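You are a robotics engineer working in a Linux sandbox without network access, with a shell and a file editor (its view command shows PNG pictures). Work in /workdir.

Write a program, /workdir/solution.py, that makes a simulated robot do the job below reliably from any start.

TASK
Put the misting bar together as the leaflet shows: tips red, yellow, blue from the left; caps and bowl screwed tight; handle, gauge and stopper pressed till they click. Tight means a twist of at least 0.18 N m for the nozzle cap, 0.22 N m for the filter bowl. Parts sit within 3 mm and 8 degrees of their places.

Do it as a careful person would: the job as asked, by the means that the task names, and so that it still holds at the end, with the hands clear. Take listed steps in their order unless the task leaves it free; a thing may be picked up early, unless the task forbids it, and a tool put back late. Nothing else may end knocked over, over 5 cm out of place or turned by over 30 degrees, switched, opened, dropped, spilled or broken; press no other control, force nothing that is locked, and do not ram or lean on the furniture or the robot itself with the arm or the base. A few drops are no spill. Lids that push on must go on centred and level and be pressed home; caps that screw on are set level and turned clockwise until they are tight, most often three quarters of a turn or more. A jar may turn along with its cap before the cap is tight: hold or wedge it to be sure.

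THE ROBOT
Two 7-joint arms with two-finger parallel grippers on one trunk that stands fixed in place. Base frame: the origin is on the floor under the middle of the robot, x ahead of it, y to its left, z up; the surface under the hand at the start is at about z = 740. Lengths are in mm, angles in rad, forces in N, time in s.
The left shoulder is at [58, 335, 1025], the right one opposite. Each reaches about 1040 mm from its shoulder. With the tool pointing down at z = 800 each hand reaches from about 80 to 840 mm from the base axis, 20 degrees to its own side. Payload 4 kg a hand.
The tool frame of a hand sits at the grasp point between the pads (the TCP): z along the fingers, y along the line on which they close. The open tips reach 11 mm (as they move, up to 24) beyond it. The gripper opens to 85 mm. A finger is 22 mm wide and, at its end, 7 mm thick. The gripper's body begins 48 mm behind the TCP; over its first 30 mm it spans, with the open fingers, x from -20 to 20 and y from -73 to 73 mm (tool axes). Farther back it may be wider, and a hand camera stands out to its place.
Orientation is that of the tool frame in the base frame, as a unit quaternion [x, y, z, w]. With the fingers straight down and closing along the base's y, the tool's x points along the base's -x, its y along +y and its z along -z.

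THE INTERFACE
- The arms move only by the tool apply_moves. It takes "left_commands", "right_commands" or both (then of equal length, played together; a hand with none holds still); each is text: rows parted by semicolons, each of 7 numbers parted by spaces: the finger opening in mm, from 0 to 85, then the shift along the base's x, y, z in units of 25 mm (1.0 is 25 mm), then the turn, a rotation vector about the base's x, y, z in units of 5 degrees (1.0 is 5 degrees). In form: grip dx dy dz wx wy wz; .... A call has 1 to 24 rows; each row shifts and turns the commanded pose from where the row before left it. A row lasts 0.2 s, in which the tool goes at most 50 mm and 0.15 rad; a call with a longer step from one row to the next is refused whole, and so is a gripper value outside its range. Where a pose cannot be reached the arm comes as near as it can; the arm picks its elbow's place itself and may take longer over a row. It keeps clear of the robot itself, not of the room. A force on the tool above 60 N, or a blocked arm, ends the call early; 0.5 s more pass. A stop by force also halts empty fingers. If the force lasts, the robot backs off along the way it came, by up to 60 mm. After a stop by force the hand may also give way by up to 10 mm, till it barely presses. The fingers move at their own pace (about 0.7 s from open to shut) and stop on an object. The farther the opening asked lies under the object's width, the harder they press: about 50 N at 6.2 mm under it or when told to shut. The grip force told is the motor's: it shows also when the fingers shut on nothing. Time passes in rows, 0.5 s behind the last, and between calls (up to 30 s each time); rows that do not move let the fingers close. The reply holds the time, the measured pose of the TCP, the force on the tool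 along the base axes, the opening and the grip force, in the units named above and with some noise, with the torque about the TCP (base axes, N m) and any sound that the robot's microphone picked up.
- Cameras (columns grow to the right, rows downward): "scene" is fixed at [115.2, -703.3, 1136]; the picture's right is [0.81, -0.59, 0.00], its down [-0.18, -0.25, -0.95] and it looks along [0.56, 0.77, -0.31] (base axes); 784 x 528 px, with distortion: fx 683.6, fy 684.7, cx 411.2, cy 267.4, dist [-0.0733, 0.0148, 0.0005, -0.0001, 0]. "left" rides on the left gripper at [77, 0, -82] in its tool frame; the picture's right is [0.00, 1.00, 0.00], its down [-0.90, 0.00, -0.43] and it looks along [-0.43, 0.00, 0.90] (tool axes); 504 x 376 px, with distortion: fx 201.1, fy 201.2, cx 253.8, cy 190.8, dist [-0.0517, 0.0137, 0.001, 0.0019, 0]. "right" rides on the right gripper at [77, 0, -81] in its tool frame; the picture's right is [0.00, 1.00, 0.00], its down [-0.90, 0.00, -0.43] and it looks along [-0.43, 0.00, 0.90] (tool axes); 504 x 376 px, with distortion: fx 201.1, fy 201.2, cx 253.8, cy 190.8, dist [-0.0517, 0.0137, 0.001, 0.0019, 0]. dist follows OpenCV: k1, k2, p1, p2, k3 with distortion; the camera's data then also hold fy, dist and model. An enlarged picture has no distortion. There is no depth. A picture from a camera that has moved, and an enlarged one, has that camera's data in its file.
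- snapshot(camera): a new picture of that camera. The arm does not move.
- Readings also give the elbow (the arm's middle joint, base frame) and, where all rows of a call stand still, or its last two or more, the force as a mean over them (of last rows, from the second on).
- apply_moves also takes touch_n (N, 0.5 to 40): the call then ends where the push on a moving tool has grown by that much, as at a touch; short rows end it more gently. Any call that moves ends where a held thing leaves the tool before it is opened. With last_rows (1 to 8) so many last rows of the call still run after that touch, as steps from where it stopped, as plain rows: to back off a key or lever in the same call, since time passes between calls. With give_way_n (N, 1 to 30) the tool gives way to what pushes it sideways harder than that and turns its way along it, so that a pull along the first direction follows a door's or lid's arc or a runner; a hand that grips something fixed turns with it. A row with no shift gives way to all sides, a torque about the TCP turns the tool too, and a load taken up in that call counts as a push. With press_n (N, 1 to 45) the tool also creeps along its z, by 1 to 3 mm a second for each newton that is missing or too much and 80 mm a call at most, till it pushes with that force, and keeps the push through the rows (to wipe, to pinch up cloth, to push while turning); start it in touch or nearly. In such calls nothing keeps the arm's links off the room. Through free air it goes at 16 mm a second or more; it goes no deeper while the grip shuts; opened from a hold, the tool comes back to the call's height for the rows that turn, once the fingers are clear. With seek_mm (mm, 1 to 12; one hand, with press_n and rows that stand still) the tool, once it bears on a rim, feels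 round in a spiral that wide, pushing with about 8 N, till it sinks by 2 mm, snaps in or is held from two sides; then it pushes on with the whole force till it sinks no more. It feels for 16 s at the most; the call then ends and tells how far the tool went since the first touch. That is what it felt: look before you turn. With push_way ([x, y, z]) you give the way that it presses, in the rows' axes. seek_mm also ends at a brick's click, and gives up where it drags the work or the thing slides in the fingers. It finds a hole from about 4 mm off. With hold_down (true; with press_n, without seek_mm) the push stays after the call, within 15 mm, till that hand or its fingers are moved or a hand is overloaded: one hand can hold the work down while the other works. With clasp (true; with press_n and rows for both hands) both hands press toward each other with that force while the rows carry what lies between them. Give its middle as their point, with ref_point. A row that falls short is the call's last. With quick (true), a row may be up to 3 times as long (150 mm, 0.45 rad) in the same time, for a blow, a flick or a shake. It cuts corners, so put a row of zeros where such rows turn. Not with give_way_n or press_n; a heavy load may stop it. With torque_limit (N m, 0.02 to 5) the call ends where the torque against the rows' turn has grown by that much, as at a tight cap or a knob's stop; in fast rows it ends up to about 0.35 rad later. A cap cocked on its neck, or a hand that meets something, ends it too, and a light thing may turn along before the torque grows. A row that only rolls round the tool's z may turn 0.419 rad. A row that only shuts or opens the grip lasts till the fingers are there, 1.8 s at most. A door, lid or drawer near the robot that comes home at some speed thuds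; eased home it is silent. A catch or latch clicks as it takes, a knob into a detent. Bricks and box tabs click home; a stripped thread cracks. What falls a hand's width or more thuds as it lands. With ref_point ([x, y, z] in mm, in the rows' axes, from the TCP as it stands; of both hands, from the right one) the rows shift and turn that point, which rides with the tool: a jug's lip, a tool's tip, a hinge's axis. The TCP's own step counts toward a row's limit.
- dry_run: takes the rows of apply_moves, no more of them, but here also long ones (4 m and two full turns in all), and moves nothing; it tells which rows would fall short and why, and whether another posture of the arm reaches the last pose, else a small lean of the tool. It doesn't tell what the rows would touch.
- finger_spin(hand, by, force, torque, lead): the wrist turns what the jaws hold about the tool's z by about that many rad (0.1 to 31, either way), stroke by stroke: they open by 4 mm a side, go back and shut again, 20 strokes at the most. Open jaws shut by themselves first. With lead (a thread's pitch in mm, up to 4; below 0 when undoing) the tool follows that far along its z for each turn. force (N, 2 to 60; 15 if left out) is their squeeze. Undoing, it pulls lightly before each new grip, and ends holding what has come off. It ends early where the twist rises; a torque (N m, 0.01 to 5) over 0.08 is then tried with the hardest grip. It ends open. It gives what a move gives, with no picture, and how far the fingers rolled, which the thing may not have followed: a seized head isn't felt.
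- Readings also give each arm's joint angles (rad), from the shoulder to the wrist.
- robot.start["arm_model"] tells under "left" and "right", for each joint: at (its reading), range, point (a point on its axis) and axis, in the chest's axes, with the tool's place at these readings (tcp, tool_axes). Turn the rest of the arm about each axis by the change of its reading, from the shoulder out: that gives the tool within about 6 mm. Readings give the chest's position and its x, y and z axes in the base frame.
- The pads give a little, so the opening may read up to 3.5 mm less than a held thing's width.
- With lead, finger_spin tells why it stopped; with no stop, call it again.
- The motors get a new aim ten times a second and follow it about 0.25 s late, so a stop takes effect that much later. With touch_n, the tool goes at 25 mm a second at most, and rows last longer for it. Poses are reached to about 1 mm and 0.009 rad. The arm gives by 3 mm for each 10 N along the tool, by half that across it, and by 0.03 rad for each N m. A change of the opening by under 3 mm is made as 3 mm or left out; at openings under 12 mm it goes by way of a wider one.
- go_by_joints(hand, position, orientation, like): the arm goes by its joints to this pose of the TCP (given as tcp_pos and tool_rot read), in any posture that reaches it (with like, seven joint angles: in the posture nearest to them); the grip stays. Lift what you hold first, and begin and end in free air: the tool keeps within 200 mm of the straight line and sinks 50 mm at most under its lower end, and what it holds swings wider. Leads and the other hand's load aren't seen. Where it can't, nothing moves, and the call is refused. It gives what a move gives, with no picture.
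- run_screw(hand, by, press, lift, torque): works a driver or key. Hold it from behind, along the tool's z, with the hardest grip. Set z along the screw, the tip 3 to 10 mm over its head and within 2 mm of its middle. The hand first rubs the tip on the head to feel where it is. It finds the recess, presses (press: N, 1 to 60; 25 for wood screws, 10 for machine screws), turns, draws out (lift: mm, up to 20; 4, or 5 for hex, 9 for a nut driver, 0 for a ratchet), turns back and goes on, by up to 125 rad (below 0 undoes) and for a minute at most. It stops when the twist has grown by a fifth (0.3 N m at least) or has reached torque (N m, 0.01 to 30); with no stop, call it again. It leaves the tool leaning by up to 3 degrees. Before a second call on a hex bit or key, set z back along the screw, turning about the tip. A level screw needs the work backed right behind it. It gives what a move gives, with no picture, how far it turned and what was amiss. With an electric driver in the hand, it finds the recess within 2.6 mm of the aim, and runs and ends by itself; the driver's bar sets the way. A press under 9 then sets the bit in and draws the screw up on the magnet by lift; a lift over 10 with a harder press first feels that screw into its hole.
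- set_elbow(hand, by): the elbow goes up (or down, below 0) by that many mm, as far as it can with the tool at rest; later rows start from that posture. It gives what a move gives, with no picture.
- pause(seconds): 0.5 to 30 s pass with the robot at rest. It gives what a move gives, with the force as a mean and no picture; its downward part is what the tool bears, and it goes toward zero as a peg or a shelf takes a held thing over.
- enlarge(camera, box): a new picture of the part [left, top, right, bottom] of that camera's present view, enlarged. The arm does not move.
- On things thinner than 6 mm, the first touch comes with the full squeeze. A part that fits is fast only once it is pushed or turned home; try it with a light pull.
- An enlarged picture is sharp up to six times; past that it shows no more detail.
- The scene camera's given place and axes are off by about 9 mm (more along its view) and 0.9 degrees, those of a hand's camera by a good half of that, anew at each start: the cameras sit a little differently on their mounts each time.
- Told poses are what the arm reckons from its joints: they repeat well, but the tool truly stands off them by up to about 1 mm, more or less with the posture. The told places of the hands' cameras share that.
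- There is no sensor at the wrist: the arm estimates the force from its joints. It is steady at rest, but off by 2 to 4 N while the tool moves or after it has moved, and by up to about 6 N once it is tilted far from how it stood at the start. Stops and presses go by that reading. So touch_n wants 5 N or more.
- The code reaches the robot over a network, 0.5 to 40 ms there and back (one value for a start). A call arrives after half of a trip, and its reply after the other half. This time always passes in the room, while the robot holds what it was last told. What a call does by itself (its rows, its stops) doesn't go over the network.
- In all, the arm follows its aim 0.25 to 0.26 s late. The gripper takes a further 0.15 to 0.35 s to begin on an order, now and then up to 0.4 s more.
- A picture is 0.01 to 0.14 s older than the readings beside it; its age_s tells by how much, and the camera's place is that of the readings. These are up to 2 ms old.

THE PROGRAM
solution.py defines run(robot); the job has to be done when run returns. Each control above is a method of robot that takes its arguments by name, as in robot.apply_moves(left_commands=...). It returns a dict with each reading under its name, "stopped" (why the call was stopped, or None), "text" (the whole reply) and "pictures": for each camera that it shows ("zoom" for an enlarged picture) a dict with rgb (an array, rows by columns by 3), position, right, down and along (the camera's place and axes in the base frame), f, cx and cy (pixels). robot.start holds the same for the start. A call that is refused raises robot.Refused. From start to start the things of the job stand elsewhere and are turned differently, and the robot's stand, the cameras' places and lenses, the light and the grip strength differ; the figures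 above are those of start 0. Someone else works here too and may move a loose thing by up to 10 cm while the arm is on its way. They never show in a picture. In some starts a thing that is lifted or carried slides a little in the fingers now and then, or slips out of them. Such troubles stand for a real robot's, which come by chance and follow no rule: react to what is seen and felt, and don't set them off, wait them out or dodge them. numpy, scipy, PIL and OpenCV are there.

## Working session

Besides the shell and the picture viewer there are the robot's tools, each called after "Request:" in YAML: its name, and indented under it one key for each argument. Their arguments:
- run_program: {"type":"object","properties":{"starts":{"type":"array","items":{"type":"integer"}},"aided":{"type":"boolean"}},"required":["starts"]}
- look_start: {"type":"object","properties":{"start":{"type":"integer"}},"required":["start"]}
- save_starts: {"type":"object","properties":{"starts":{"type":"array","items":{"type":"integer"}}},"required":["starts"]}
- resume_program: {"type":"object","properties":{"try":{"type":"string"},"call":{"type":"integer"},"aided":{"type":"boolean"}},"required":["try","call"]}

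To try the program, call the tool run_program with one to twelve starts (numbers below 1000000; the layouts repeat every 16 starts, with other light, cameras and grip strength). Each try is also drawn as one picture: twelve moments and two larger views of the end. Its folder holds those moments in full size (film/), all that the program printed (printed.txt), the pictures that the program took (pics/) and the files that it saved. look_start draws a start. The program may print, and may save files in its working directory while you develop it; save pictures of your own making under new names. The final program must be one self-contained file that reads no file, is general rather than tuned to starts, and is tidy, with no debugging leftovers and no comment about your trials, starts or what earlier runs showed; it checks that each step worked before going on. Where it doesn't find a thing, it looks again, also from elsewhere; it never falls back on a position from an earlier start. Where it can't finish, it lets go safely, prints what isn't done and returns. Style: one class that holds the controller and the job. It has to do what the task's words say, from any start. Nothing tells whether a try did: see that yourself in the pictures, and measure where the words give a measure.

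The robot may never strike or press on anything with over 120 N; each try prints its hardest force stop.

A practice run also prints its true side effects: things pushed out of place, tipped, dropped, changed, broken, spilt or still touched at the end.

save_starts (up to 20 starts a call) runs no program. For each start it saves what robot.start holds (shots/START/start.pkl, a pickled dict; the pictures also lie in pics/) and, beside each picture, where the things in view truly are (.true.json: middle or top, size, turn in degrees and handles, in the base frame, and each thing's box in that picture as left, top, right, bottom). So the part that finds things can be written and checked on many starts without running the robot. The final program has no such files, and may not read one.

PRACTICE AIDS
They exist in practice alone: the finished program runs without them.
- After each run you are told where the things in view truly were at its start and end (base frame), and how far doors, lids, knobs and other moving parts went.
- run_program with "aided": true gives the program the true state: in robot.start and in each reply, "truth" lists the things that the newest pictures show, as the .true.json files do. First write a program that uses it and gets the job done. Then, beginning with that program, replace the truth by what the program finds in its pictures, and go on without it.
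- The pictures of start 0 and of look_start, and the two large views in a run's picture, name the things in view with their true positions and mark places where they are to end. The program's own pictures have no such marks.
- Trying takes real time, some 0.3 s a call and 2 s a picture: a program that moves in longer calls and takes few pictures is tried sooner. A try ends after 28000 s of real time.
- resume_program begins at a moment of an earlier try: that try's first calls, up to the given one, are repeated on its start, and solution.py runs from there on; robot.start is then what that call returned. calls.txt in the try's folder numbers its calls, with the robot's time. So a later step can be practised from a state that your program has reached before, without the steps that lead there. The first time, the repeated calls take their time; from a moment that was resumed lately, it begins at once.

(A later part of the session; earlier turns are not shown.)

Request:
run_program:
  starts: [3203,3230]
  aided: true

```text
start 3203: the program ran to its end; ended at 1001 s after 720 calls; force stops 0; side effects: none; picture: runs/021_start3203/film.png
truly, at the start (base frame, mm): nozzle strainer middle [489.0, -143.0, 754.0], turned -41.0 degrees; nozzle strainer middle [751.0, -10.0, 754.0], turned -52.0 degrees; nozzle strainer middle [571.0, -329.0, 754.0], turned -48.0 degrees; red spray tip middle [596.0, -268.0, 748.0], turned -163.0 degrees; yellow spray tip middle [719.0, -51.0, 752.0], turned -169.0 degrees; blue spray tip middle [808.0, -315.0, 752.0], turned 54.0 degrees; sealing ring middle [758.0, 280.0, 776.0], turned -92.0 degrees; filter cartridge middle [563.0, 254.0, 769.0], turned 30.0 degrees; nozzle cap middle [846.0, -150.0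, 752.0], turned -127.0 degrees; nozzle cap middle [536.0, -246.0, 752.0], turned -161.0 degrees; nozzle cap middle [481.0, 53.0, 752.0], turned -99.0 degrees; filter bowl middle [488.0, 332.0, 764.0], turned 71.0 degrees; valve handle middle [524.0, 164.0, 749.0], turned 58.0 degrees; pressure gauge middle [768.0, 47.0, 761.0], turned 86.0 degrees; drain stopper middle [701.0, 70.0, 747.0], turned 29.0 degrees; green spray tip middle [709.0, -170.0, 770.0], turned -93.0 degrees
truly, at the end (base frame, mm): nozzle strainer middle [615.0, -158.0, 802.0], turned -132.0 degrees; nozzle strainer middle [617.0, -84.0, 802.0], turned -35.0 degrees; nozzle strainer middle [619.0, -9.0, 802.0], turned -34.0 degrees; red spray tip middle [619.0, -9.0, 822.0], turned -123.0 degrees; yellow spray tip middle [617.0, -84.0, 822.0], turned -166.0 degrees; blue spray tip middle [615.0, -159.0, 822.0], turned 72.0 degrees; sealing ring middle [625.0, 206.0, 798.0], turned -112.0 degrees; filter cartridge middle [625.0, 205.0, 837.0], turned 44.0 degrees; nozzle cap middle [615.0, -159.0, 810.0], turned -117.0 degrees; nozzle cap middle [619.0, -9.0, 810.0], turned 179.0 degrees; nozzle cap middle [617.0, -84.0, 810.0], turned -136.0 degrees; filter bowl middle [625.0, 206.0, 838.0], turned 60.0 degrees; valve handle middle [623.0, 131.0, 804.0], turned 88.0 degrees; pressure gauge middle [621.0, 64.0, 809.0], turned -91.0 degrees; drain stopper middle [613.0, -220.0, 804.0], turned -44.0 degrees
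4 mishaps; The misting bar is complete.

start 3230: the program ran to its end; ended at 943 s after 627 calls; force stops 0; side effects: none; picture: runs/021_start3230/film.png
truly, at the start (base frame, mm): nozzle strainer middle [431.0, 93.0, 754.0], turned 159.0 degrees; nozzle strainer middle [500.0, -205.0, 754.0], turned 1.0 degrees; nozzle strainer middle [378.0, 12.0, 754.0], turned -35.0 degrees; red spray tip middle [813.0, -119.0, 748.0], turned 81.0 degrees; yellow spray tip middle [746.0, 41.0, 752.0], turned 14.0 degrees; blue spray tip middle [701.0, -228.0, 752.0], turned 19.0 degrees; sealing ring middle [694.0, 438.0, 776.0], turned -75.0 degrees; filter cartridge middle [644.0, 216.0, 769.0], turned -93.0 degrees; nozzle cap middle [487.0, -154.0, 752.0], turned 51.0 degrees; nozzle cap middle [782.0, -34.0, 752.0], turned 114.0 degrees; nozzle cap middle [691.0, 167.0, 752.0], turned 168.0 degrees; filter bowl middle [431.0, 324.0, 764.0], turned 157.0 degrees; valve handle middle [759.0, 219.0, 749.0], turned 123.0 degrees; pressure gauge middle [667.0, 537.0, 761.0], turned -90.0 degrees; drain stopper middle [598.0, 446.0, 747.0], turned -28.0 degrees; green spray tip middle [661.0, 5.0, 770.0], turned -88.0 degrees
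truly, at the end (base frame, mm): nozzle strainer middle [565.0, 57.0, 802.0], turned 176.0 degrees; nozzle strainer middle [572.0, -19.0, 802.0], turned 4.0 degrees; nozzle strainer middle [559.0, 132.0, 802.0], turned -4.0 degrees; red spray tip middle [559.0, 131.0, 822.0], turned -112.0 degrees; yellow spray tip middle [566.0, 56.0, 822.0], turned -20.0 degrees; blue spray tip middle [572.0, -19.0, 822.0], turned 24.0 degrees; sealing ring middle [540.0, 345.0, 798.0], turned -115.0 degrees; filter cartridge middle [540.0, 345.0, 837.0], turned -87.0 degrees; nozzle cap middle [565.0, 56.0, 810.0], turned 48.0 degrees; nozzle cap middle [572.0, -18.0, 810.0], turned 69.0 degrees; nozzle cap middle [559.0, 131.0, 810.0], turned 140.0 degrees; filter bowl middle [540.0, 345.0, 838.0], turned 6.0 degrees; valve handle middle [547.0, 270.0, 804.0], turned -85.0 degrees; pressure gauge middle [553.0, 204.0, 809.0], turned -85.0 degrees; drain stopper middle [577.0, -79.0, 804.0], turned -52.0 degrees
0 mishaps; The misting bar is complete.
```

```bash
cd /workdir; cat mis.sh; ./mis.sh 021 5 230
```

```text
#!/bin/bash
# mis.sh run before width : lines leading to each mishap
sed -n '/=== STEP/,$p' runs/$1/log.txt | grep -v '^   \| dry \| way .* None' | sed 's/ \+/ /g; s/\[ /[/g' | grep -B${2:-2} '^[a-zA-Z]' | grep -v '^--' | cut -c1-${3:-230}sed: can't read runs/021/log.txt: No such file or directory
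```

Request:
run_program:
  starts: [3205,3206,3207,3209,3210,3211,3212,3224]
  aided: true

```text
start 3205: the program ran to its end; ended at 986 s after 706 calls; force stops 0; side effects: none; picture: runs/022_start3205/film.png
truly, at the start (base frame, mm): nozzle strainer middle [828.0, -152.0, 754.0], turned 24.0 degrees; nozzle strainer middle [493.0, 14.0, 754.0], turned -77.0 degrees; nozzle strainer middle [674.0, -273.0, 754.0], turned 127.0 degrees; red spray tip middle [693.0, -197.0, 752.0], turned 124.0 degrees; yellow spray tip middle [682.0, -63.0, 752.0], turned 93.0 degrees; blue spray tip middle [856.0, -215.0, 752.0], turned -146.0 degrees; sealing ring middle [729.0, 277.0, 776.0], turned -106.0 degrees; filter cartridge middle [471.0, 333.0, 769.0], turned 22.0 degrees; nozzle cap middle [771.0, -384.0, 752.0], turned 64.0 degrees; nozzle cap middle [566.0, -348.0, 752.0], turned -146.0 degrees; nozzle cap middle [624.0, -328.0, 752.0], turned 109.0 degrees; filter bowl middle [375.0, 186.0, 764.0], turned -141.0 degrees; valve handle middle [553.0, 352.0, 749.0], turned 127.0 degrees; pressure gauge middle [491.0, 136.0, 761.0], turned 152.0 degrees; drain stopper middle [809.0, 62.0, 747.0], turned -129.0 degrees; gauge holder middle [710.0, 211.0, 758.0], turned -106.0 degrees
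truly, at the end (base frame, mm): nozzle strainer middle [608.0, -77.0, 802.0], turned -100.0 degrees; nozzle strainer middle [598.0, -2.0, 802.0], turned 149.0 degrees; red spray tip middle [598.0, -2.0, 822.0], turned 139.0 degrees; yellow spray tip middle [608.0, -77.0, 822.0], turned 92.0 degrees; blue spray tip middle [619.0, -151.0, 822.0], turned -148.0 degrees; sealing ring middle [568.0, 210.0, 798.0], turned -164.0 degrees; filter cartridge middle [568.0, 210.0, 837.0], turned 30.0 degrees; nozzle cap middle [618.0, -151.0, 810.0], turned 84.0 degrees; nozzle cap middle [598.0, -2.0, 810.0], turned -140.0 degrees; nozzle cap middle [608.0, -77.0, 810.0], turned 115.0 degrees; filter bowl middle [568.0, 211.0, 838.0], turned -173.0 degrees; valve handle middle [578.0, 136.0, 804.0], turned 95.0 degrees; pressure gauge middle [588.0, 70.0, 809.0], turned -79.0 degrees; drain stopper middle [626.0, -211.0, 804.0], turned -172.0 degrees
4 mishaps; The misting bar is complete.

start 3206: the program ran to its end; ended at 884 s after 620 calls; force stops 0; side effects: none; picture: runs/022_start3206/film.png
truly, at the start (base frame, mm): nozzle strainer middle [739.0, -324.0, 754.0], turned -126.0 degrees; nozzle strainer middle [534.0, -104.0, 754.0], turned 20.0 degrees; nozzle strainer middle [760.0, 35.0, 754.0], turned 78.0 degrees; red spray tip middle [804.0, -251.0, 770.0], turned -78.0 degrees; yellow spray tip middle [666.0, -193.0, 764.0], turned -99.0 degrees; blue spray tip middle [793.0, -398.0, 752.0], turned 96.0 degrees; sealing ring middle [697.0, 253.0, 776.0], turned -78.0 degrees; filter cartridge middle [404.0, 76.0, 769.0], turned 162.0 degrees; nozzle cap middle [712.0, -429.0, 752.0], turned 112.0 degrees; nozzle cap middle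 [544.0, -245.0, 752.0], turned 76.0 degrees; nozzle cap middle [556.0, -348.0, 752.0], turned -101.0 degrees; filter bowl middle [614.0, 480.0, 764.0], turned -99.0 degrees; valve handle middle [459.0, -90.0, 749.0], turned 145.0 degrees; pressure gauge middle [533.0, 284.0, 761.0], turned 121.0 degrees; drain stopper middle [663.0, 325.0, 747.0], turned 3.0 degrees; gauge holder middle [712.0, 187.0, 758.0], turned -78.0 degrees
truly, at the end (base frame, mm): nozzle strainer middle [642.0, -193.0, 802.0], turned -174.0 degrees; nozzle strainer middle [624.0, -44.0, 802.0], turned 12.0 degrees; nozzle strainer middle [633.0, -118.0, 802.0], turned 83.0 degrees; red spray tip middle [623.0, -44.0, 822.0], turned -57.0 degrees; yellow spray tip middle [633.0, -118.0, 822.0], turned -107.0 degrees; blue spray tip middle [641.0, -193.0, 822.0], turned 122.0 degrees; sealing ring middle [599.0, 170.0, 798.0], turned -77.0 degrees; filter cartridge middle [599.0, 170.0, 837.0], turned -163.0 degrees; nozzle cap middle [624.0, -44.0, 810.0], turned 126.0 degrees; nozzle cap middle [641.0, -193.0, 810.0], turned 48.0 degrees; nozzle cap middle [633.0, -118.0, 810.0], turned -112.0 degrees; filter bowl middle [599.0, 170.0, 838.0], turned -9.0 degrees; valve handle middle [607.0, 95.0, 804.0], turned 99.0 degrees; pressure gauge middle [615.0, 29.0, 809.0], turned -83.0 degrees; drain stopper middle [648.0, -253.0, 804.0], turned 172.0 degrees
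1 mishaps; The misting bar is complete.

start 3207: the program ran to its end; ended at 1015 s after 855 calls; force stops 1, the hardest at 60 N; side effects: none; picture: runs/022_start3207/film.png
truly, at the start (base frame, mm): nozzle strainer middle [481.0, -168.0, 754.0], turned 133.0 degrees; nozzle strainer middle [776.0, -134.0, 754.0], turned 10.0 degrees; nozzle strainer middle [652.0, -160.0, 754.0], turned -41.0 degrees; red spray tip middle [677.0, -322.0, 752.0], turned -8.0 degrees; yellow spray tip middle [760.0, -178.0, 752.0], turned -115.0 degrees; blue spray tip middle [582.0, -401.0, 752.0], turned -90.0 degrees; sealing ring middle [703.0, 148.0, 776.0], turned -85.0 degrees; filter cartridge middle [369.0, 254.0, 769.0], turned 44.0 degrees; nozzle cap middle [380.0, -364.0, 752.0], turned 37.0 degrees; nozzle cap middle [496.0, -353.0, 752.0], turned 122.0 degrees; nozzle cap middle [671.0, -490.0, 752.0], turned -44.0 degrees; filter bowl middle [429.0, 53.0, 764.0], turned 23.0 degrees; valve handle middle [563.0, 259.0, 749.0], turned 55.0 degrees; pressure gauge middle [792.0, -26.0, 761.0], turned 121.0 degrees; drain stopper middle [506.0, -252.0, 747.0], turned 156.0 degrees; gauge holder middle [709.0, 80.0, 758.0], turned -85.0 degrees
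truly, at the end (base frame, mm): nozzle strainer middle [605.0, -196.0, 802.0], turned 108.0 degrees; nozzle strainer middle [598.0, -121.0, 802.0], turned -38.0 degrees; red spray tip middle [598.0, -121.0, 822.0], turned 2.0 degrees; yellow spray tip middle [606.0, -196.0, 822.0], turned -117.0 degrees; blue spray tip middle [612.0, -271.0, 822.0], turned -103.0 degrees; sealing ring middle [691.0, 128.0, 774.0], turned -15.0 degrees; filter cartridge middle [369.0, 254.0, 769.0], turned 44.0 degrees; nozzle cap middle [612.0, -271.0, 810.0], turned 15.0 degrees; nozzle cap middle [598.0, -122.0, 810.0], turned 107.0 degrees; nozzle cap middle [605.0, -196.0, 810.0], turned -16.0 degrees; filter bowl middle [429.0, 53.0, 764.0], turned 23.0 degrees; valve handle middle [585.0, 18.0, 804.0], turned 96.0 degrees; pressure gauge middle [592.0, -49.0, 809.0], turned -84.0 degrees; drain stopper middle [618.0, -332.0, 804.0], turned -126.0 degrees
13 mishaps; Not done: ring at filter, cartridge at filter, bowl at filter

start 3209: the program ran to its end; ended at 971 s after 639 calls; force stops 0; side effects: none; picture: runs/022_start3209/film.png
truly, at the start (base frame, mm): nozzle strainer middle [618.0, -104.0, 754.0], turned 28.0 degrees; nozzle strainer middle [557.0, -21.0, 754.0], turned 96.0 degrees; nozzle strainer middle [870.0, 191.0, 754.0], turned -128.0 degrees; red spray tip middle [736.0, -99.0, 764.0], turned -147.0 degrees; yellow spray tip middle [817.0, 99.0, 752.0], turned 104.0 degrees; blue spray tip middle [756.0, -168.0, 752.0], turned 51.0 degrees; sealing ring middle [749.0, 393.0, 776.0], turned -69.0 degrees; filter cartridge middle [457.0, 191.0, 769.0], turned -111.0 degrees; nozzle cap middle [723.0, -273.0, 752.0],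 turned -94.0 degrees; nozzle cap middle [701.0, -184.0, 752.0], turned 47.0 degrees; nozzle cap middle [729.0, 97.0, 752.0], turned -53.0 degrees; filter bowl middle [483.0, 367.0, 764.0], turned 154.0 degrees; valve handle middle [827.0, 121.0, 749.0], turned -159.0 degrees; pressure gauge middle [653.0, 385.0, 761.0], turned -152.0 degrees; drain stopper middle [517.0, 163.0, 747.0], turned -1.0 degrees
truly, at the end (base frame, mm): nozzle strainer middle [675.0, 31.0, 802.0], turned 37.0 degrees; nozzle strainer middle [658.0, 104.0, 802.0], turned 107.0 degrees; nozzle strainer middle [692.0, -42.0, 802.0], turned -160.0 degrees; red spray tip middle [658.0, 104.0, 822.0], turned -115.0 degrees; yellow spray tip middle [675.0, 31.0, 822.0], turned 56.0 degrees; blue spray tip middle [692.0, -42.0, 822.0], turned 45.0 degrees; sealing ring middle [610.0, 314.0, 798.0], turned -56.0 degrees; filter cartridge middle [610.0, 314.0, 837.0], turned -87.0 degrees; nozzle cap middle [675.0, 31.0, 810.0], turned -103.0 degrees; nozzle cap middle [658.0, 104.0, 810.0], turned 48.0 degrees; nozzle cap middle [691.0, -42.0, 810.0], turned -90.0 degrees; filter bowl middle [610.0, 314.0, 838.0], turned -3.0 degrees; valve handle middle [627.0, 240.0, 804.0], turned -77.0 degrees; pressure gauge middle [642.0, 175.0, 809.0], turned -78.0 degrees; drain stopper middle [705.0, -102.0, 804.0], turned -91.0 degrees
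0 mishaps; The misting bar is complete.

start 3210: the program ran to its end; ended at 972 s after 665 calls; force stops 0; side effects: none; picture: runs/022_start3210/film.png
truly, at the start (base frame, mm): nozzle strainer middle [943.0, -35.0, 754.0], turned 30.0 degrees; nozzle strainer middle [776.0, 273.0, 754.0], turned -163.0 degrees; nozzle strainer middle [502.0, 2.0, 754.0], turned 9.0 degrees; red spray tip middle [698.0, -8.0, 752.0], turned 47.0 degrees; yellow spray tip middle [721.0, 130.0, 752.0], turned -109.0 degrees; blue spray tip middle [608.0, -99.0, 752.0], turned 154.0 degrees; sealing ring middle [719.0, 530.0, 776.0], turned -92.0 degrees; filter cartridge middle [356.0, 408.0, 769.0], turned -158.0 degrees; nozzle cap middle [520.0, 141.0, 752.0], turned -107.0 degrees; nozzle cap middle [662.0, -192.0, 752.0], turned 8.0 degrees; nozzle cap middle [739.0, 204.0, 752.0], turned 8.0 degrees; filter bowl middle [544.0, 634.0, 764.0], turned 76.0 degrees; valve handle middle [465.0, 307.0, 749.0], turned -83.0 degrees; pressure gauge middle [467.0, 514.0, 761.0], turned 121.0 degrees; drain stopper middle [563.0, 518.0, 747.0], turned 39.0 degrees; green spray tip middle [762.0, 77.0, 770.0], turned -85.0 degrees
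truly, at the end (base frame, mm): nozzle strainer middle [629.0, 56.0, 802.0], turned 26.0 degrees; nozzle strainer middle [616.0, 129.0, 802.0], turned 160.0 degrees; nozzle strainer middle [602.0, 203.0, 802.0], turned 34.0 degrees; red spray tip middle [602.0, 203.0, 822.0], turned 31.0 degrees; yellow spray tip middle [616.0, 129.0, 822.0], turned -143.0 degrees; blue spray tip middle [629.0, 56.0, 822.0], turned 129.0 degrees; sealing ring middle [565.0, 414.0, 798.0], turned -102.0 degrees; filter cartridge middle [564.0, 414.0, 837.0], turned -153.0 degrees; nozzle cap middle [602.0, 203.0, 810.0], turned -100.0 degrees; nozzle cap middle [616.0, 129.0, 810.0], turned -17.0 degrees; nozzle cap middle [629.0, 56.0, 810.0], turned -28.0 degrees; filter bowl middle [564.0, 415.0, 838.0], turned 9.0 degrees; valve handle middle [577.0, 341.0, 804.0], turned -79.0 degrees; pressure gauge middle [589.0, 275.0, 809.0], turned -81.0 degrees; drain stopper middle [640.0, -4.0, 804.0], turned -89.0 degrees
1 mishaps; The misting bar is complete.

start 3211: the program ran to its end; ended at 899 s after 612 calls; force stops 0; side effects: none; picture: runs/022_start3211/film.png
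truly, at the start (base frame, mm): nozzle strainer middle [438.0, 59.0, 754.0], turned 137.0 degrees; nozzle strainer middle [538.0, -241.0, 754.0], turned 14.0 degrees; nozzle strainer middle [611.0, -244.0, 754.0], turned -130.0 degrees; red spray tip middle [735.0, -144.0, 752.0], turned -159.0 degrees; yellow spray tip middle [651.0, 34.0, 752.0], turned -155.0 degrees; blue spray tip middle [791.0, -157.0, 752.0], turned -68.0 degrees; sealing ring middle [684.0, 400.0, 776.0], turned -84.0 degrees; filter cartridge middle [397.0, 324.0, 769.0], turned 134.0 degrees; nozzle cap middle [475.0, -171.0, 752.0], turned 126.0 degrees; nozzle cap middle [486.0, 65.0, 752.0], turned 105.0 degrees; nozzle cap middle [699.0, 122.0, 752.0], turned 99.0 degrees; filter bowl middle [520.0, 508.0, 764.0], turned 13.0 degrees; valve handle middle [476.0, 284.0, 749.0], turned -168.0 degrees; pressure gauge middle [458.0, 129.0, 761.0], turned 162.0 degrees; drain stopper middle [769.0, 382.0, 747.0], turned -169.0 degrees; green spray tip middle [658.0, -60.0, 770.0], turned -97.0 degrees
truly, at the end (base frame, mm): nozzle strainer middle [571.0, 125.0, 802.0], turned 165.0 degrees; nozzle strainer middle [571.0, -25.0, 802.0], turned 14.0 degrees; nozzle strainer middle [572.0, 50.0, 802.0], turned -116.0 degrees; red spray tip middle [572.0, 125.0, 822.0], turned -142.0 degrees; yellow spray tip middle [572.0, 50.0, 822.0], turned -155.0 degrees; blue spray tip middle [571.0, -25.0, 822.0], turned -51.0 degrees; sealing ring middle [571.0, 340.0, 798.0], turned -135.0 degrees; filter cartridge middle [571.0, 340.0, 837.0], turned 166.0 degrees; nozzle cap middle [572.0, 50.0, 810.0], turned 126.0 degrees; nozzle cap middle [572.0, -25.0, 810.0], turned 113.0 degrees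; nozzle cap middle [572.0, 125.0, 810.0], turned 98.0 degrees; filter bowl middle [571.0, 340.0, 838.0], turned 0.0 degrees; valve handle middle [571.0, 265.0, 804.0], turned -90.0 degrees; pressure gauge middle [571.0, 198.0, 809.0], turned -90.0 degrees; drain stopper middle [572.0, -86.0, 804.0], turned 169.0 degrees
1 mishaps; The misting bar is complete.

start 3212: the program ran to its end; ended at 906 s after 615 calls; force stops 0; side effects: none; picture: runs/022_start3212/film.png
truly, at the start (base frame, mm): nozzle strainer middle [550.0, -239.0, 754.0], turned -137.0 degrees; nozzle strainer middle [376.0, -383.0, 754.0], turned -78.0 degrees; nozzle strainer middle [851.0, -208.0, 754.0], turned -47.0 degrees; red spray tip middle [600.0, -338.0, 752.0], turned -108.0 degrees; yellow spray tip middle [677.0, -71.0, 764.0], turned -37.0 degrees; blue spray tip middle [642.0, -422.0, 752.0], turned -170.0 degrees; sealing ring middle [829.0, 117.0, 776.0], turned -97.0 degrees; filter cartridge middle [748.0, 430.0, 769.0], turned 35.0 degrees; nozzle cap middle [515.0, -495.0, 752.0], turned -154.0 degrees; nozzle cap middle [724.0, -530.0, 752.0], turned 42.0 degrees; nozzle cap middle [428.0, -199.0, 752.0], turned 157.0 degrees; filter bowl middle [832.0, 261.0, 764.0], turned 127.0 degrees; valve handle middle [754.0, 165.0, 749.0], turned -177.0 degrees; pressure gauge middle [501.0, -3.0, 761.0], turned -163.0 degrees; drain stopper middle [526.0, 207.0, 747.0], turned -102.0 degrees; green spray tip middle [707.0, -280.0, 770.0], turned -99.0 degrees
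truly, at the end (base frame, mm): nozzle strainer middle [632.0, -93.0, 802.0], turned -151.0 degrees; red spray tip middle [632.0, -93.0, 822.0], turned -99.0 degrees; yellow spray tip middle [620.0, -167.0, 822.0], turned -45.0 degrees; blue spray tip middle [609.0, -242.0, 822.0], turned -160.0 degrees; sealing ring middle [667.0, 118.0, 798.0], turned -85.0 degrees; filter cartridge middle [667.0, 119.0, 837.0], turned 10.0 degrees; nozzle cap middle [620.0, -168.0, 810.0], turned -147.0 degrees; nozzle cap middle [608.0, -242.0, 810.0], turned 60.0 degrees; nozzle cap middle [632.0, -94.0, 810.0], turned 115.0 degrees; filter bowl middle [667.0, 119.0, 838.0], turned -9.0 degrees; valve handle middle [655.0, 45.0, 804.0], turned 83.0 degrees; pressure gauge middle [644.0, -21.0, 809.0], turned -99.0 degrees; drain stopper middle [598.0, -302.0, 804.0], turned 156.0 degrees
0 mishaps; The misting bar is complete.

start 3224: the program ran to its end; ended at 892 s after 624 calls; force stops 0; side effects: none; picture: runs/022_start3224/film.png
truly, at the start (base frame, mm): nozzle strainer middle [487.0, -7.0, 754.0], turned 158.0 degrees; nozzle strainer middle [795.0, -321.0, 754.0], turned -151.0 degrees; nozzle strainer middle [471.0, -58.0, 754.0], turned 88.0 degrees; red spray tip middle [564.0, -290.0, 752.0], turned 76.0 degrees; yellow spray tip middle [620.0, -130.0, 750.0], turned 122.0 degrees; blue spray tip middle [621.0, -363.0, 748.0], turned 145.0 degrees; sealing ring middle [709.0, 287.0, 776.0], turned -92.0 degrees; filter cartridge middle [787.0, 121.0, 769.0], turned -111.0 degrees; nozzle cap middle [679.0, -54.0, 752.0], turned 165.0 degrees; nozzle cap middle [491.0, -442.0, 752.0], turned -3.0 degrees; nozzle cap middle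 [622.0, -416.0, 752.0], turned -7.0 degrees; filter bowl middle [367.0, 254.0, 764.0], turned 166.0 degrees; valve handle middle [693.0, 66.0, 749.0], turned 135.0 degrees; pressure gauge middle [434.0, 20.0, 761.0], turned -118.0 degrees; drain stopper middle [475.0, 158.0, 747.0], turned -38.0 degrees; green spray tip middle [661.0, -210.0, 770.0], turned -95.0 degrees
truly, at the end (base frame, mm): nozzle strainer middle [571.0, -30.0, 802.0], turned 139.0 degrees; nozzle strainer middle [559.0, -180.0, 802.0], turned -126.0 degrees; nozzle strainer middle [566.0, -105.0, 802.0], turned 62.0 degrees; red spray tip middle [571.0, -30.0, 822.0], turned 92.0 degrees; yellow spray tip middle [565.0, -105.0, 822.0], turned 173.0 degrees; blue spray tip middle [559.0, -180.0, 822.0], turned 39.0 degrees; sealing ring middle [589.0, 184.0, 798.0], turned -150.0 degrees; filter cartridge middle [589.0, 185.0, 837.0], turned -131.0 degrees; nozzle cap middle [559.0, -179.0, 810.0], turned 148.0 degrees; nozzle cap middle [572.0, -30.0, 810.0], turned 23.0 degrees; nozzle cap middle [566.0, -105.0, 810.0], turned 7.0 degrees; filter bowl middle [589.0, 184.0, 838.0], turned -21.0 degrees; valve handle middle [583.0, 110.0, 804.0], turned 87.0 degrees; pressure gauge middle [578.0, 43.0, 809.0], turned -96.0 degrees; drain stopper middle [554.0, -240.0, 804.0], turned -80.0 degrees
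1 mishaps; The misting bar is complete.
```

```bash
cd /workdir; for r in 021_start3203 022_start3205 022_start3206 022_start3210 022_start3211 022_start3224; do echo "## $r"; ./mis.sh $r 2 200; done
```

```text
## 021_start3203
103 86s r way right 0.56 failed False 2 ([488.8 -144.1 784.1] sl0@152 yaw-30) ([616.8 -84.8 831.9] sl0@0 yaw-47)
106 92s r confirm <strainer [488.6 -144. 754.2] t0 h-0 s0.85 |err[14.6 59. 7.2] t79 y-150> <strainer [482.5 -138.9 754.2] t0 h-0 s0.04 |err[8.5 64.1 7.2] t79 y-150>
strainer for nozzle 2: it isn't where it was
188 183s r gripped True 13.10 12.4 16.4 [-1. -0.2 -0.2]
191 186s r ! apply_moves stopped in row 6 (right hand): the held thing left the tool; the commanded pose is now the ['heard: thud'] ([491.3 -45.3 847.4] sl21@3 yaw-63)
red tip for nozzle 1: the part slipped out of the fingers
246 245s r way right 14.88 failed False 2 ([803.9 -329. 773.6] sl27@68 yaw126) ([480. -76.5 769.1] sl48@90 yaw-90)
249 252s r confirm <blue tip [805.7 -314.8 751.3] t153 h180 s0.69 |err[-2.3 0.2 -0.7] t0 y54> <blue tip [807.3 -315.8 751.9] t1 h-0 s0.81 |err[-0.7 -0.8 -0.1] t0 y54>
blue tip for nozzle 3: it lies otherwise than it seemed
513 694s l gripped True 46.60 46.8 19.4 [-0.3 -0.1 0.1]
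516 696s l ! apply_moves stopped in row 4 (left hand): the held thing left the tool; the commanded pose is now the [] ([515.6 314.2 880. ] sl13@-169 yaw153)
bowl for filter: the part slipped out of the fingers
713 989s r pressed 45 True [0.5 0.3 -2.5] [-15.1 -2.1 44.4]
717 994s r seated <stopper [612.7 -220.2 805. ] t0 h-2 s0.00 |err[-0.3 -0.2 1. ] t0 y-44> <stopper [612.4 -221. 806. ] t1 h-2 s0.90 |err[-0.6 -1. 2. ] t0 y-44> 0.84 True
The misting bar is complete.
## 022_start3205
384 555s l gripped True 7.70 7.8 51.3 [-0.2 -0.1 -1.4]
387 559s l ! apply_moves stopped in row 10 (left hand): the held thing left the tool; the commanded pose is now the [] ([513.1 37.3 870.2] sl11@36 yaw152)
ring for filter: the part slipped out of the fingers
454 639s r load <bowl [568.8 211.1 949.9] t0 h23 s0.00 |err[-0.2 1.1 -1.1] t1 y112> <bowl [568.1 210.2 951.4] t1 h23 s0.78 |err[-0.9 0.2 0.4] t1 y112> shift [1.2 0.5 -1.4] turn [0. -1. 0.3]
455 639s r base filter [0. 0. 0.] 0.00 0.00
bowl for filter: the arm fell short
604 863s l ! apply_moves ['heard: snap'] ([589.8 69.2 853.6] sl1@-68 yaw8)
604 863s l pressed 45 True [0.5 -0.9 -1.6] [-13. 7.1 44.2]
gauge for gauge: the arm fell short
636 903s r sink -0.19 [0.7 -1. 0.8]
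637 904s r gripped True 14.80 14.9 23.6 [0.4 -0.6 -0.1]
stopper for drain: the arm can't get there
699 974s r pressed 30 True [-0.2 0.2 -0.9] [-7.4 0.2 29.5]
703 979s r seated <stopper [626.5 -211.3 805. ] t0 h8 s0.00 |err[0.5 -0.3 1. ] t0 y-172> <stopper [626.1 -211.6 806.4] t1 h8 s0.90 |err[0.1 -0.6 2.4] t0 y-172> 0.86 True
The misting bar is complete.
## 022_start3206
103 90s r way right 0.77 failed False 2 ([738.6 -324.5 784.2] sl0@158 yaw164) ([632.2 -119. 831.9] sl0@0 yaw-173)
106 94s r confirm <strainer [738.4 -324.4 754.2] t0 h-1 s0.79 |err[-38.6 35.6 6.2] t78 y-126> <strainer [745. -327.9 754.2] t0 h-1 s0.05 |err[-32. 32.1 6.2] t78 y-126>
strainer for nozzle 2: it isn't where it was
613 871s r pressed 30 True [0.9 -0. -1.7] [-9.5 -0.9 30. ]
617 876s r seated <stopper [648. -253.6 805. ] t0 h7 s0.00 |err[-0. -0.6 1. ] t0 y172> <stopper [647.6 -254.4 805.9] t0 h7 s0.90 |err[-0.4 -1.4 1.9] t0 y172> 0.85 True
The misting bar is complete.
## 022_start3210
187 194s l way left 0.43 failed False 2 ([735.9 201.5 770.1] sl15@30 yaw-150) ([597.7 202.7 834.2] sl15@10 yaw-170)
190 199s l confirm <cap [739.9 203.8 752.3] t1 h0 s0.82 |err[51.9 23.8 0.3] t0 y5> <cap [737.8 209.7 752.4] t0 h-0 s0.25 |err[49.8 29.7 0.4] t0 y5>
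cap for nozzle 1: it isn't where it was
658 960s r pressed 30 True [0.5 0.3 -1.6] [-11.3 -6.3 29. ]
662 964s r seated <stopper [640. -4.1 805. ] t0 h10 s0.00 |err[0. -0.1 1. ] t0 y-89> <stopper [639.8 -4.7 806.1] t0 h10 s0.89 |err[-0.2 -0.7 2.1] t0 y-89> 0.84 True
The misting bar is complete.
## 022_start3211
576 850s r way right 3.73 failed False 2 ([426.3 -13.7 767.4] sl15@45 yaw45) ([577.3 -105.5 824.3] sl75@105 yaw-75)
579 854s r confirm <stopper [440. 0. 747.3] t90 h-135 s0.00 |err[-11. 12. -0.7] t90 y-45> <stopper [450.8 -13.4 747.8] t89 h-136 s0.74 |err[-0.2 -1.4 -0.2] t90 y-45>
stopper for drain: it lies otherwise than it seemed
605 888s r pressed 30 True [1.2 -0.1 -1.7] [-7.9 -4. 30.5]
609 893s r seated <stopper [572.1 -86.1 805. ] t0 h0 s0.00 |err[0.1 -0.1 1. ] t0 y169> <stopper [572.4 -87.5 806.4] t1 h0 s0.86 |err[0.4 -1.5 2.4] t0 y169> 0.86 True
The misting bar is complete.
## 022_start3224
392 574s l ! apply_moves stopped in row 1 (left hand): the held thing left the tool; the commanded pose is now the [] ([709.9 278.3 803.3] sl12@-95 yaw179)
392 574s l gripped True 7.70 0.0 33.5 [-0. -0.7 -0.9]
ring for filter: the fingers didn't get hold of it
617 880s r pressed 30 True [0.1 0.2 -1.6] [-6.9 -1.3 29.2]
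621 885s r seated <stopper [553.7 -239.7 805. ] t0 h-5 s0.00 |err[-0.3 0.3 1. ] t0 y-80> <stopper [553.7 -240.2 806. ] t0 h-5 s0.91 |err[-0.3 -0.2 2. ] t0 y-80> 0.85 True
The misting bar is complete.
```

```bash
cd /workdir && sed -n '/=== STEP ring/,/=== STEP handle/p' runs/022_start3207/log.txt | grep -v ' dry ' | sed 's/ \+/ /g; s/\[ /[/g' | cut -c1-250 | head -70
```

```text
375 531s r === STEP ring filter real 1167 cpu 44
378 537s l way left 3.56 failed False 2 ([672.8 140. 795.9] sl6@-165 yaw-165) None
381 541s l confirm <ring [702.7 148. 776.1] t1 h0 s0.75 |err[-0.3 -0. 0.1] t0 y-85> <ring [703.3 147.5 776.3] t1 h0 s0.88 |err[0.3 -0.5 0.3] t0 y-85>
384 546s l sink 0.11 [0.1 -1.9 1.7]
387 550s l tipped [<ring [697.3 147.4 774.6] t21 h16 s0.86 |err[0.3 0.4 0.6] t20 y-94> <ring [702.5 147.2 776.3] t7 h-0 s0.47 |err[5.5 0.2 2.3] t20 y-94>]
388 550s l way left 3.68 failed False 2 ([710.4 152.6 804.5] sl13@1 yaw105) ([483.6 -70. 769.2] sl8@180 yaw90)
391 553s l confirm <ring [697.3 147.4 774.6] t21 h16 s0.86 |err[0.3 0.4 0.6] t20 y-94> <ring [696.3 146.9 774.7] t20 h16 s0.86 |err[-0.7 -0.1 0.7] t20 y-94>
392 556s l sink 0.31 [0.7 -1.4 2.9]
393 558s l gripped True 7.70 0.0 31.1 [-0.2 -0.3 -0.8]
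ring for filter: the fingers didn't get hold of it
397 562s l way left 1.30 failed False 2 ([574.6 101.3 910.6] sl36@30 yaw-30) None
406 566s l way left 2.45 failed False 2 ([627.2 27.2 903.4] sl36@60 yaw60) None
414 570s l found nearby [<ring [690.2 146.4 774. ] t20 h-180 s0.72 |err[0.2 0.4 0. ] t20 y-97>]
415 570s l way left 3.75 failed False 2 ([704.2 146.1 804. ] sl12@3 yaw-90) ([482.8 -76.1 769.2] sl8@165 yaw-105)
419 580s l confirm <ring [690.2 146.4 774. ] t20 h-180 s0.72 |err[0.2 0.4 0. ] t20 y-97> <ring [690.1 146.6 774.5] t20 h-180 s0.82 |err[0.1 0.6 0.5] t20 y-97>
420 583s l sink 0.81 [0.2 -2.5 1.9]
421 584s l gripped True 7.70 7.1 38.7 [0.4 -0.4 -0.2]
422 585s l ! apply_moves stopped in row 3 (left hand): the held thing left the tool; the commanded pose is now the [] ([704.5 146.2 814.8] sl12@4 yaw-90)
ring for filter: the part slipped out of the fingers
424 587s l way left 4.09 failed False 2 ([685.1 179.8 954. ] sl18@-60 yaw120) None
433 591s l way left 5.39 failed False 2 ([673.9 223.8 939.8] sl18@-60 yaw-90) None
441 596s l found nearby [<ring [691. 147.4 774.3] t20 h150 s0.70 |err[0. 0.4 0.3] t20 y-102>]
442 596s l way left 3.91 failed False 2 ([706.6 141.2 804.3] sl8@26 yaw-103) ([478.1 -88.1 768.9] sl13@135 yaw-135)
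445 600s l confirm <ring [691. 147.4 774.3] t20 h150 s0.70 |err[0. 0.4 0.3] t20 y-102> <ring [691.6 147.9 774.8] t20 h150 s0.81 |err[0.6 0.9 0.8] t20 y-102>
446 604s l sink -0.14 [-0.6 -2.4 2.8]
447 605s l gripped True 7.70 0.0 28.9 [0.8 0.3 -0.9]
ring for filter: the fingers didn't get hold of it
451 609s l way left 0.51 failed False 2 ([616.9 166.3 942.6] sl18@-30 yaw30) None
461 616s l way left 1.71 failed False 2 ([634.5 271.4 905.3] sl36@-60 yaw-90) None
470 624s l found nearby [<ring [688.4 142.2 773.9] t20 h-150 s0.68 |err[-0.6 0.2 -0.1] t21 y-86>]
471 624s l way left 3.96 failed False 2 ([701.9 151.5 804. ] sl7@7 yaw120) ([466.6 -45.3 768.9] sl13@-105 yaw165)
474 631s l confirm <ring [688.4 142.2 773.9] t20 h-150 s0.68 |err[-0.6 0.2 -0.1] t21 y-86> <ring [688.5 141.8 774.5] t21 h-150 s0.82 |err[-0.5 -0.2 0.5] t21 y-86>
475 635s l sink 0.33 [0.4 -1.4 0.8]
476 636s l gripped True 7.70 7.6 39.1 [0.5 0.8 -1.4]
477 637s l ! apply_moves stopped in row 3 (left hand): the held thing left the tool; the commanded pose is now the [] ([702.3 150.8 814.8] sl8@28 yaw121)
ring for filter: the part slipped out of the fingers
479 638s l way left 4.09 failed False 2 ([682.9 184.4 954. ] sl18@-60 yaw120) None
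488 640s l way left 5.41 failed False 2 ([616.7 150.8 938.8] sl18@-0 yaw-0) None
496 644s l found nearby [<ring [692.1 134.5 774.3] t20 h-120 s0.69 |err[-0.9 0.5 0.3] t21 y-64>]
497 644s l way left 3.72 failed False 2 ([694.8 148.6 804.1] sl12@67 yaw165) ([466.1 -47.2 769.2] sl8@-105 yaw165)
500 651s l confirm <ring [692.1 134.5 774.3] t20 h-120 s0.69 |err[-0.9 0.5 0.3] t21 y-64> <ring [692.5 134.2 774.6] t20 h-120 s0.82 |err[-0.5 0.2 0.6] t21 y-64>
501 655s l sink 0.46 [-0.1 -1.3 2.1]
502 656s l ! apply_moves stopped in row 1 (left hand): the held thing left the tool; the commanded pose is now the [] ([694.5 147.2 804. ] sl13@62 yaw165)
502 656s l gripped True 7.70 0.0 30.0 [-0.4 -0.9 -0.5]
ring for filter: the fingers didn't get hold of it
506 660s l way left 0.23 failed False 2 ([638.1 141. 950.2] sl18@-30 yaw90) None
515 663s l way left 1.94 failed False 2 ([564.2 155.5 910.6] sl36@-0 yaw-60) None
523 668s l found nearby [<ring [683.4 128. 774. ] t19 h-120 s0.72 |err[-0.6 0. 1. ] t19 y-77>]
524 668s l way left 2.84 failed False 2 ([660.5 132.7 795.6] sl19@46 yaw-121) ([444.8 -54.8 769.4] sl3@-45 yaw-135)
528 679s l confirm <ring [683.4 128. 774. ] t19 h-120 s0.72 |err[-0.6 0. 1. ] t19 y-77> <ring [684. 128.6 774.3] t19 h-120 s0.79 |err[-0. 0.6 1.3] t19 y-77>
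529 682s l sink 0.78 [-0.4 -2. 0.8]
530 683s l gripped True 7.70 0.0 30.2 [0.3 -0.3 -1.3]
ring for filter: the fingers didn't get hold of it
534 687s l way left 0.09 failed False 2 ([684. 167.4 954. ] sl18@-90 yaw90) None
543 692s l way left 1.48 failed False 2 ([598.4 128.6 938.8] sl18@-0 yaw-0) None
551 695s l found nearby [<ring [694. 146.6 774.7] t22 h-150 s0.72 |err[0. 0.6 -0.3] t22 y-49>]
552 695s l way left 3.99 failed False 2 ([708.4 138.5 804.7] sl11@32 yaw75) ([478.1 -88.1 768.9] sl13@135 yaw45)
555 701s l confirm <ring [694. 146.6 774.7] t22 h-150 s0.72 |err[0. 0.6 -0.3] t22 y-49> <ring [693. 146.7 774.7] t22 h-150 s0.85 |err[-1. 0.7 -0.3] t22 y-49>
556 704s l sink 0.32 [0.3 -1.4 1.6]
557 705s l gripped True 7.70 0.0 29.3 [-0.7 0. -1.1]
ring for filter: the fingers didn't get hold of it
561 709s l way left 0.66 failed False 2 ([607.4 146.7 938.8] sl18@-0 yaw-0) None
570 712s l way left 1.98 failed False 2 ([623.9 266.4 903.4] sl36@-60 yaw-60) None
579 722s l found nearby [<ring [691.9 136.5 774.1] t20 h-120 s0.64 |err[-0.1 0.5 0.1] t20 y-17>]
580 722s l way left 4.87 failed False 2 ([680.5 153.7 801.5] sl15@17 yaw-167) ([466.6 -45.3 768.9] sl13@-105 yaw165)
583 728s l confirm <ring [691.9 136.5 774.1] t20 h-120 s0.64 |err[-0.1 0.5 0.1] t20 y-17> <ring [692.1 136.4 774.6] t20 h-120 s0.81 |err[0.1 0.4 0.6] t20 y-17>
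584 731s l sink 1.86 [-0.6 -1.5 5.3]
585 732s l gripped True 7.70 0.0 29.0 [-0.6 -0.1 0.8]
ring for filter: the fingers didn't get hold of it
589 737s l way left 0.37 failed False 2 ([629.9 111.8 946.4] sl18@-0 yaw90) None
```

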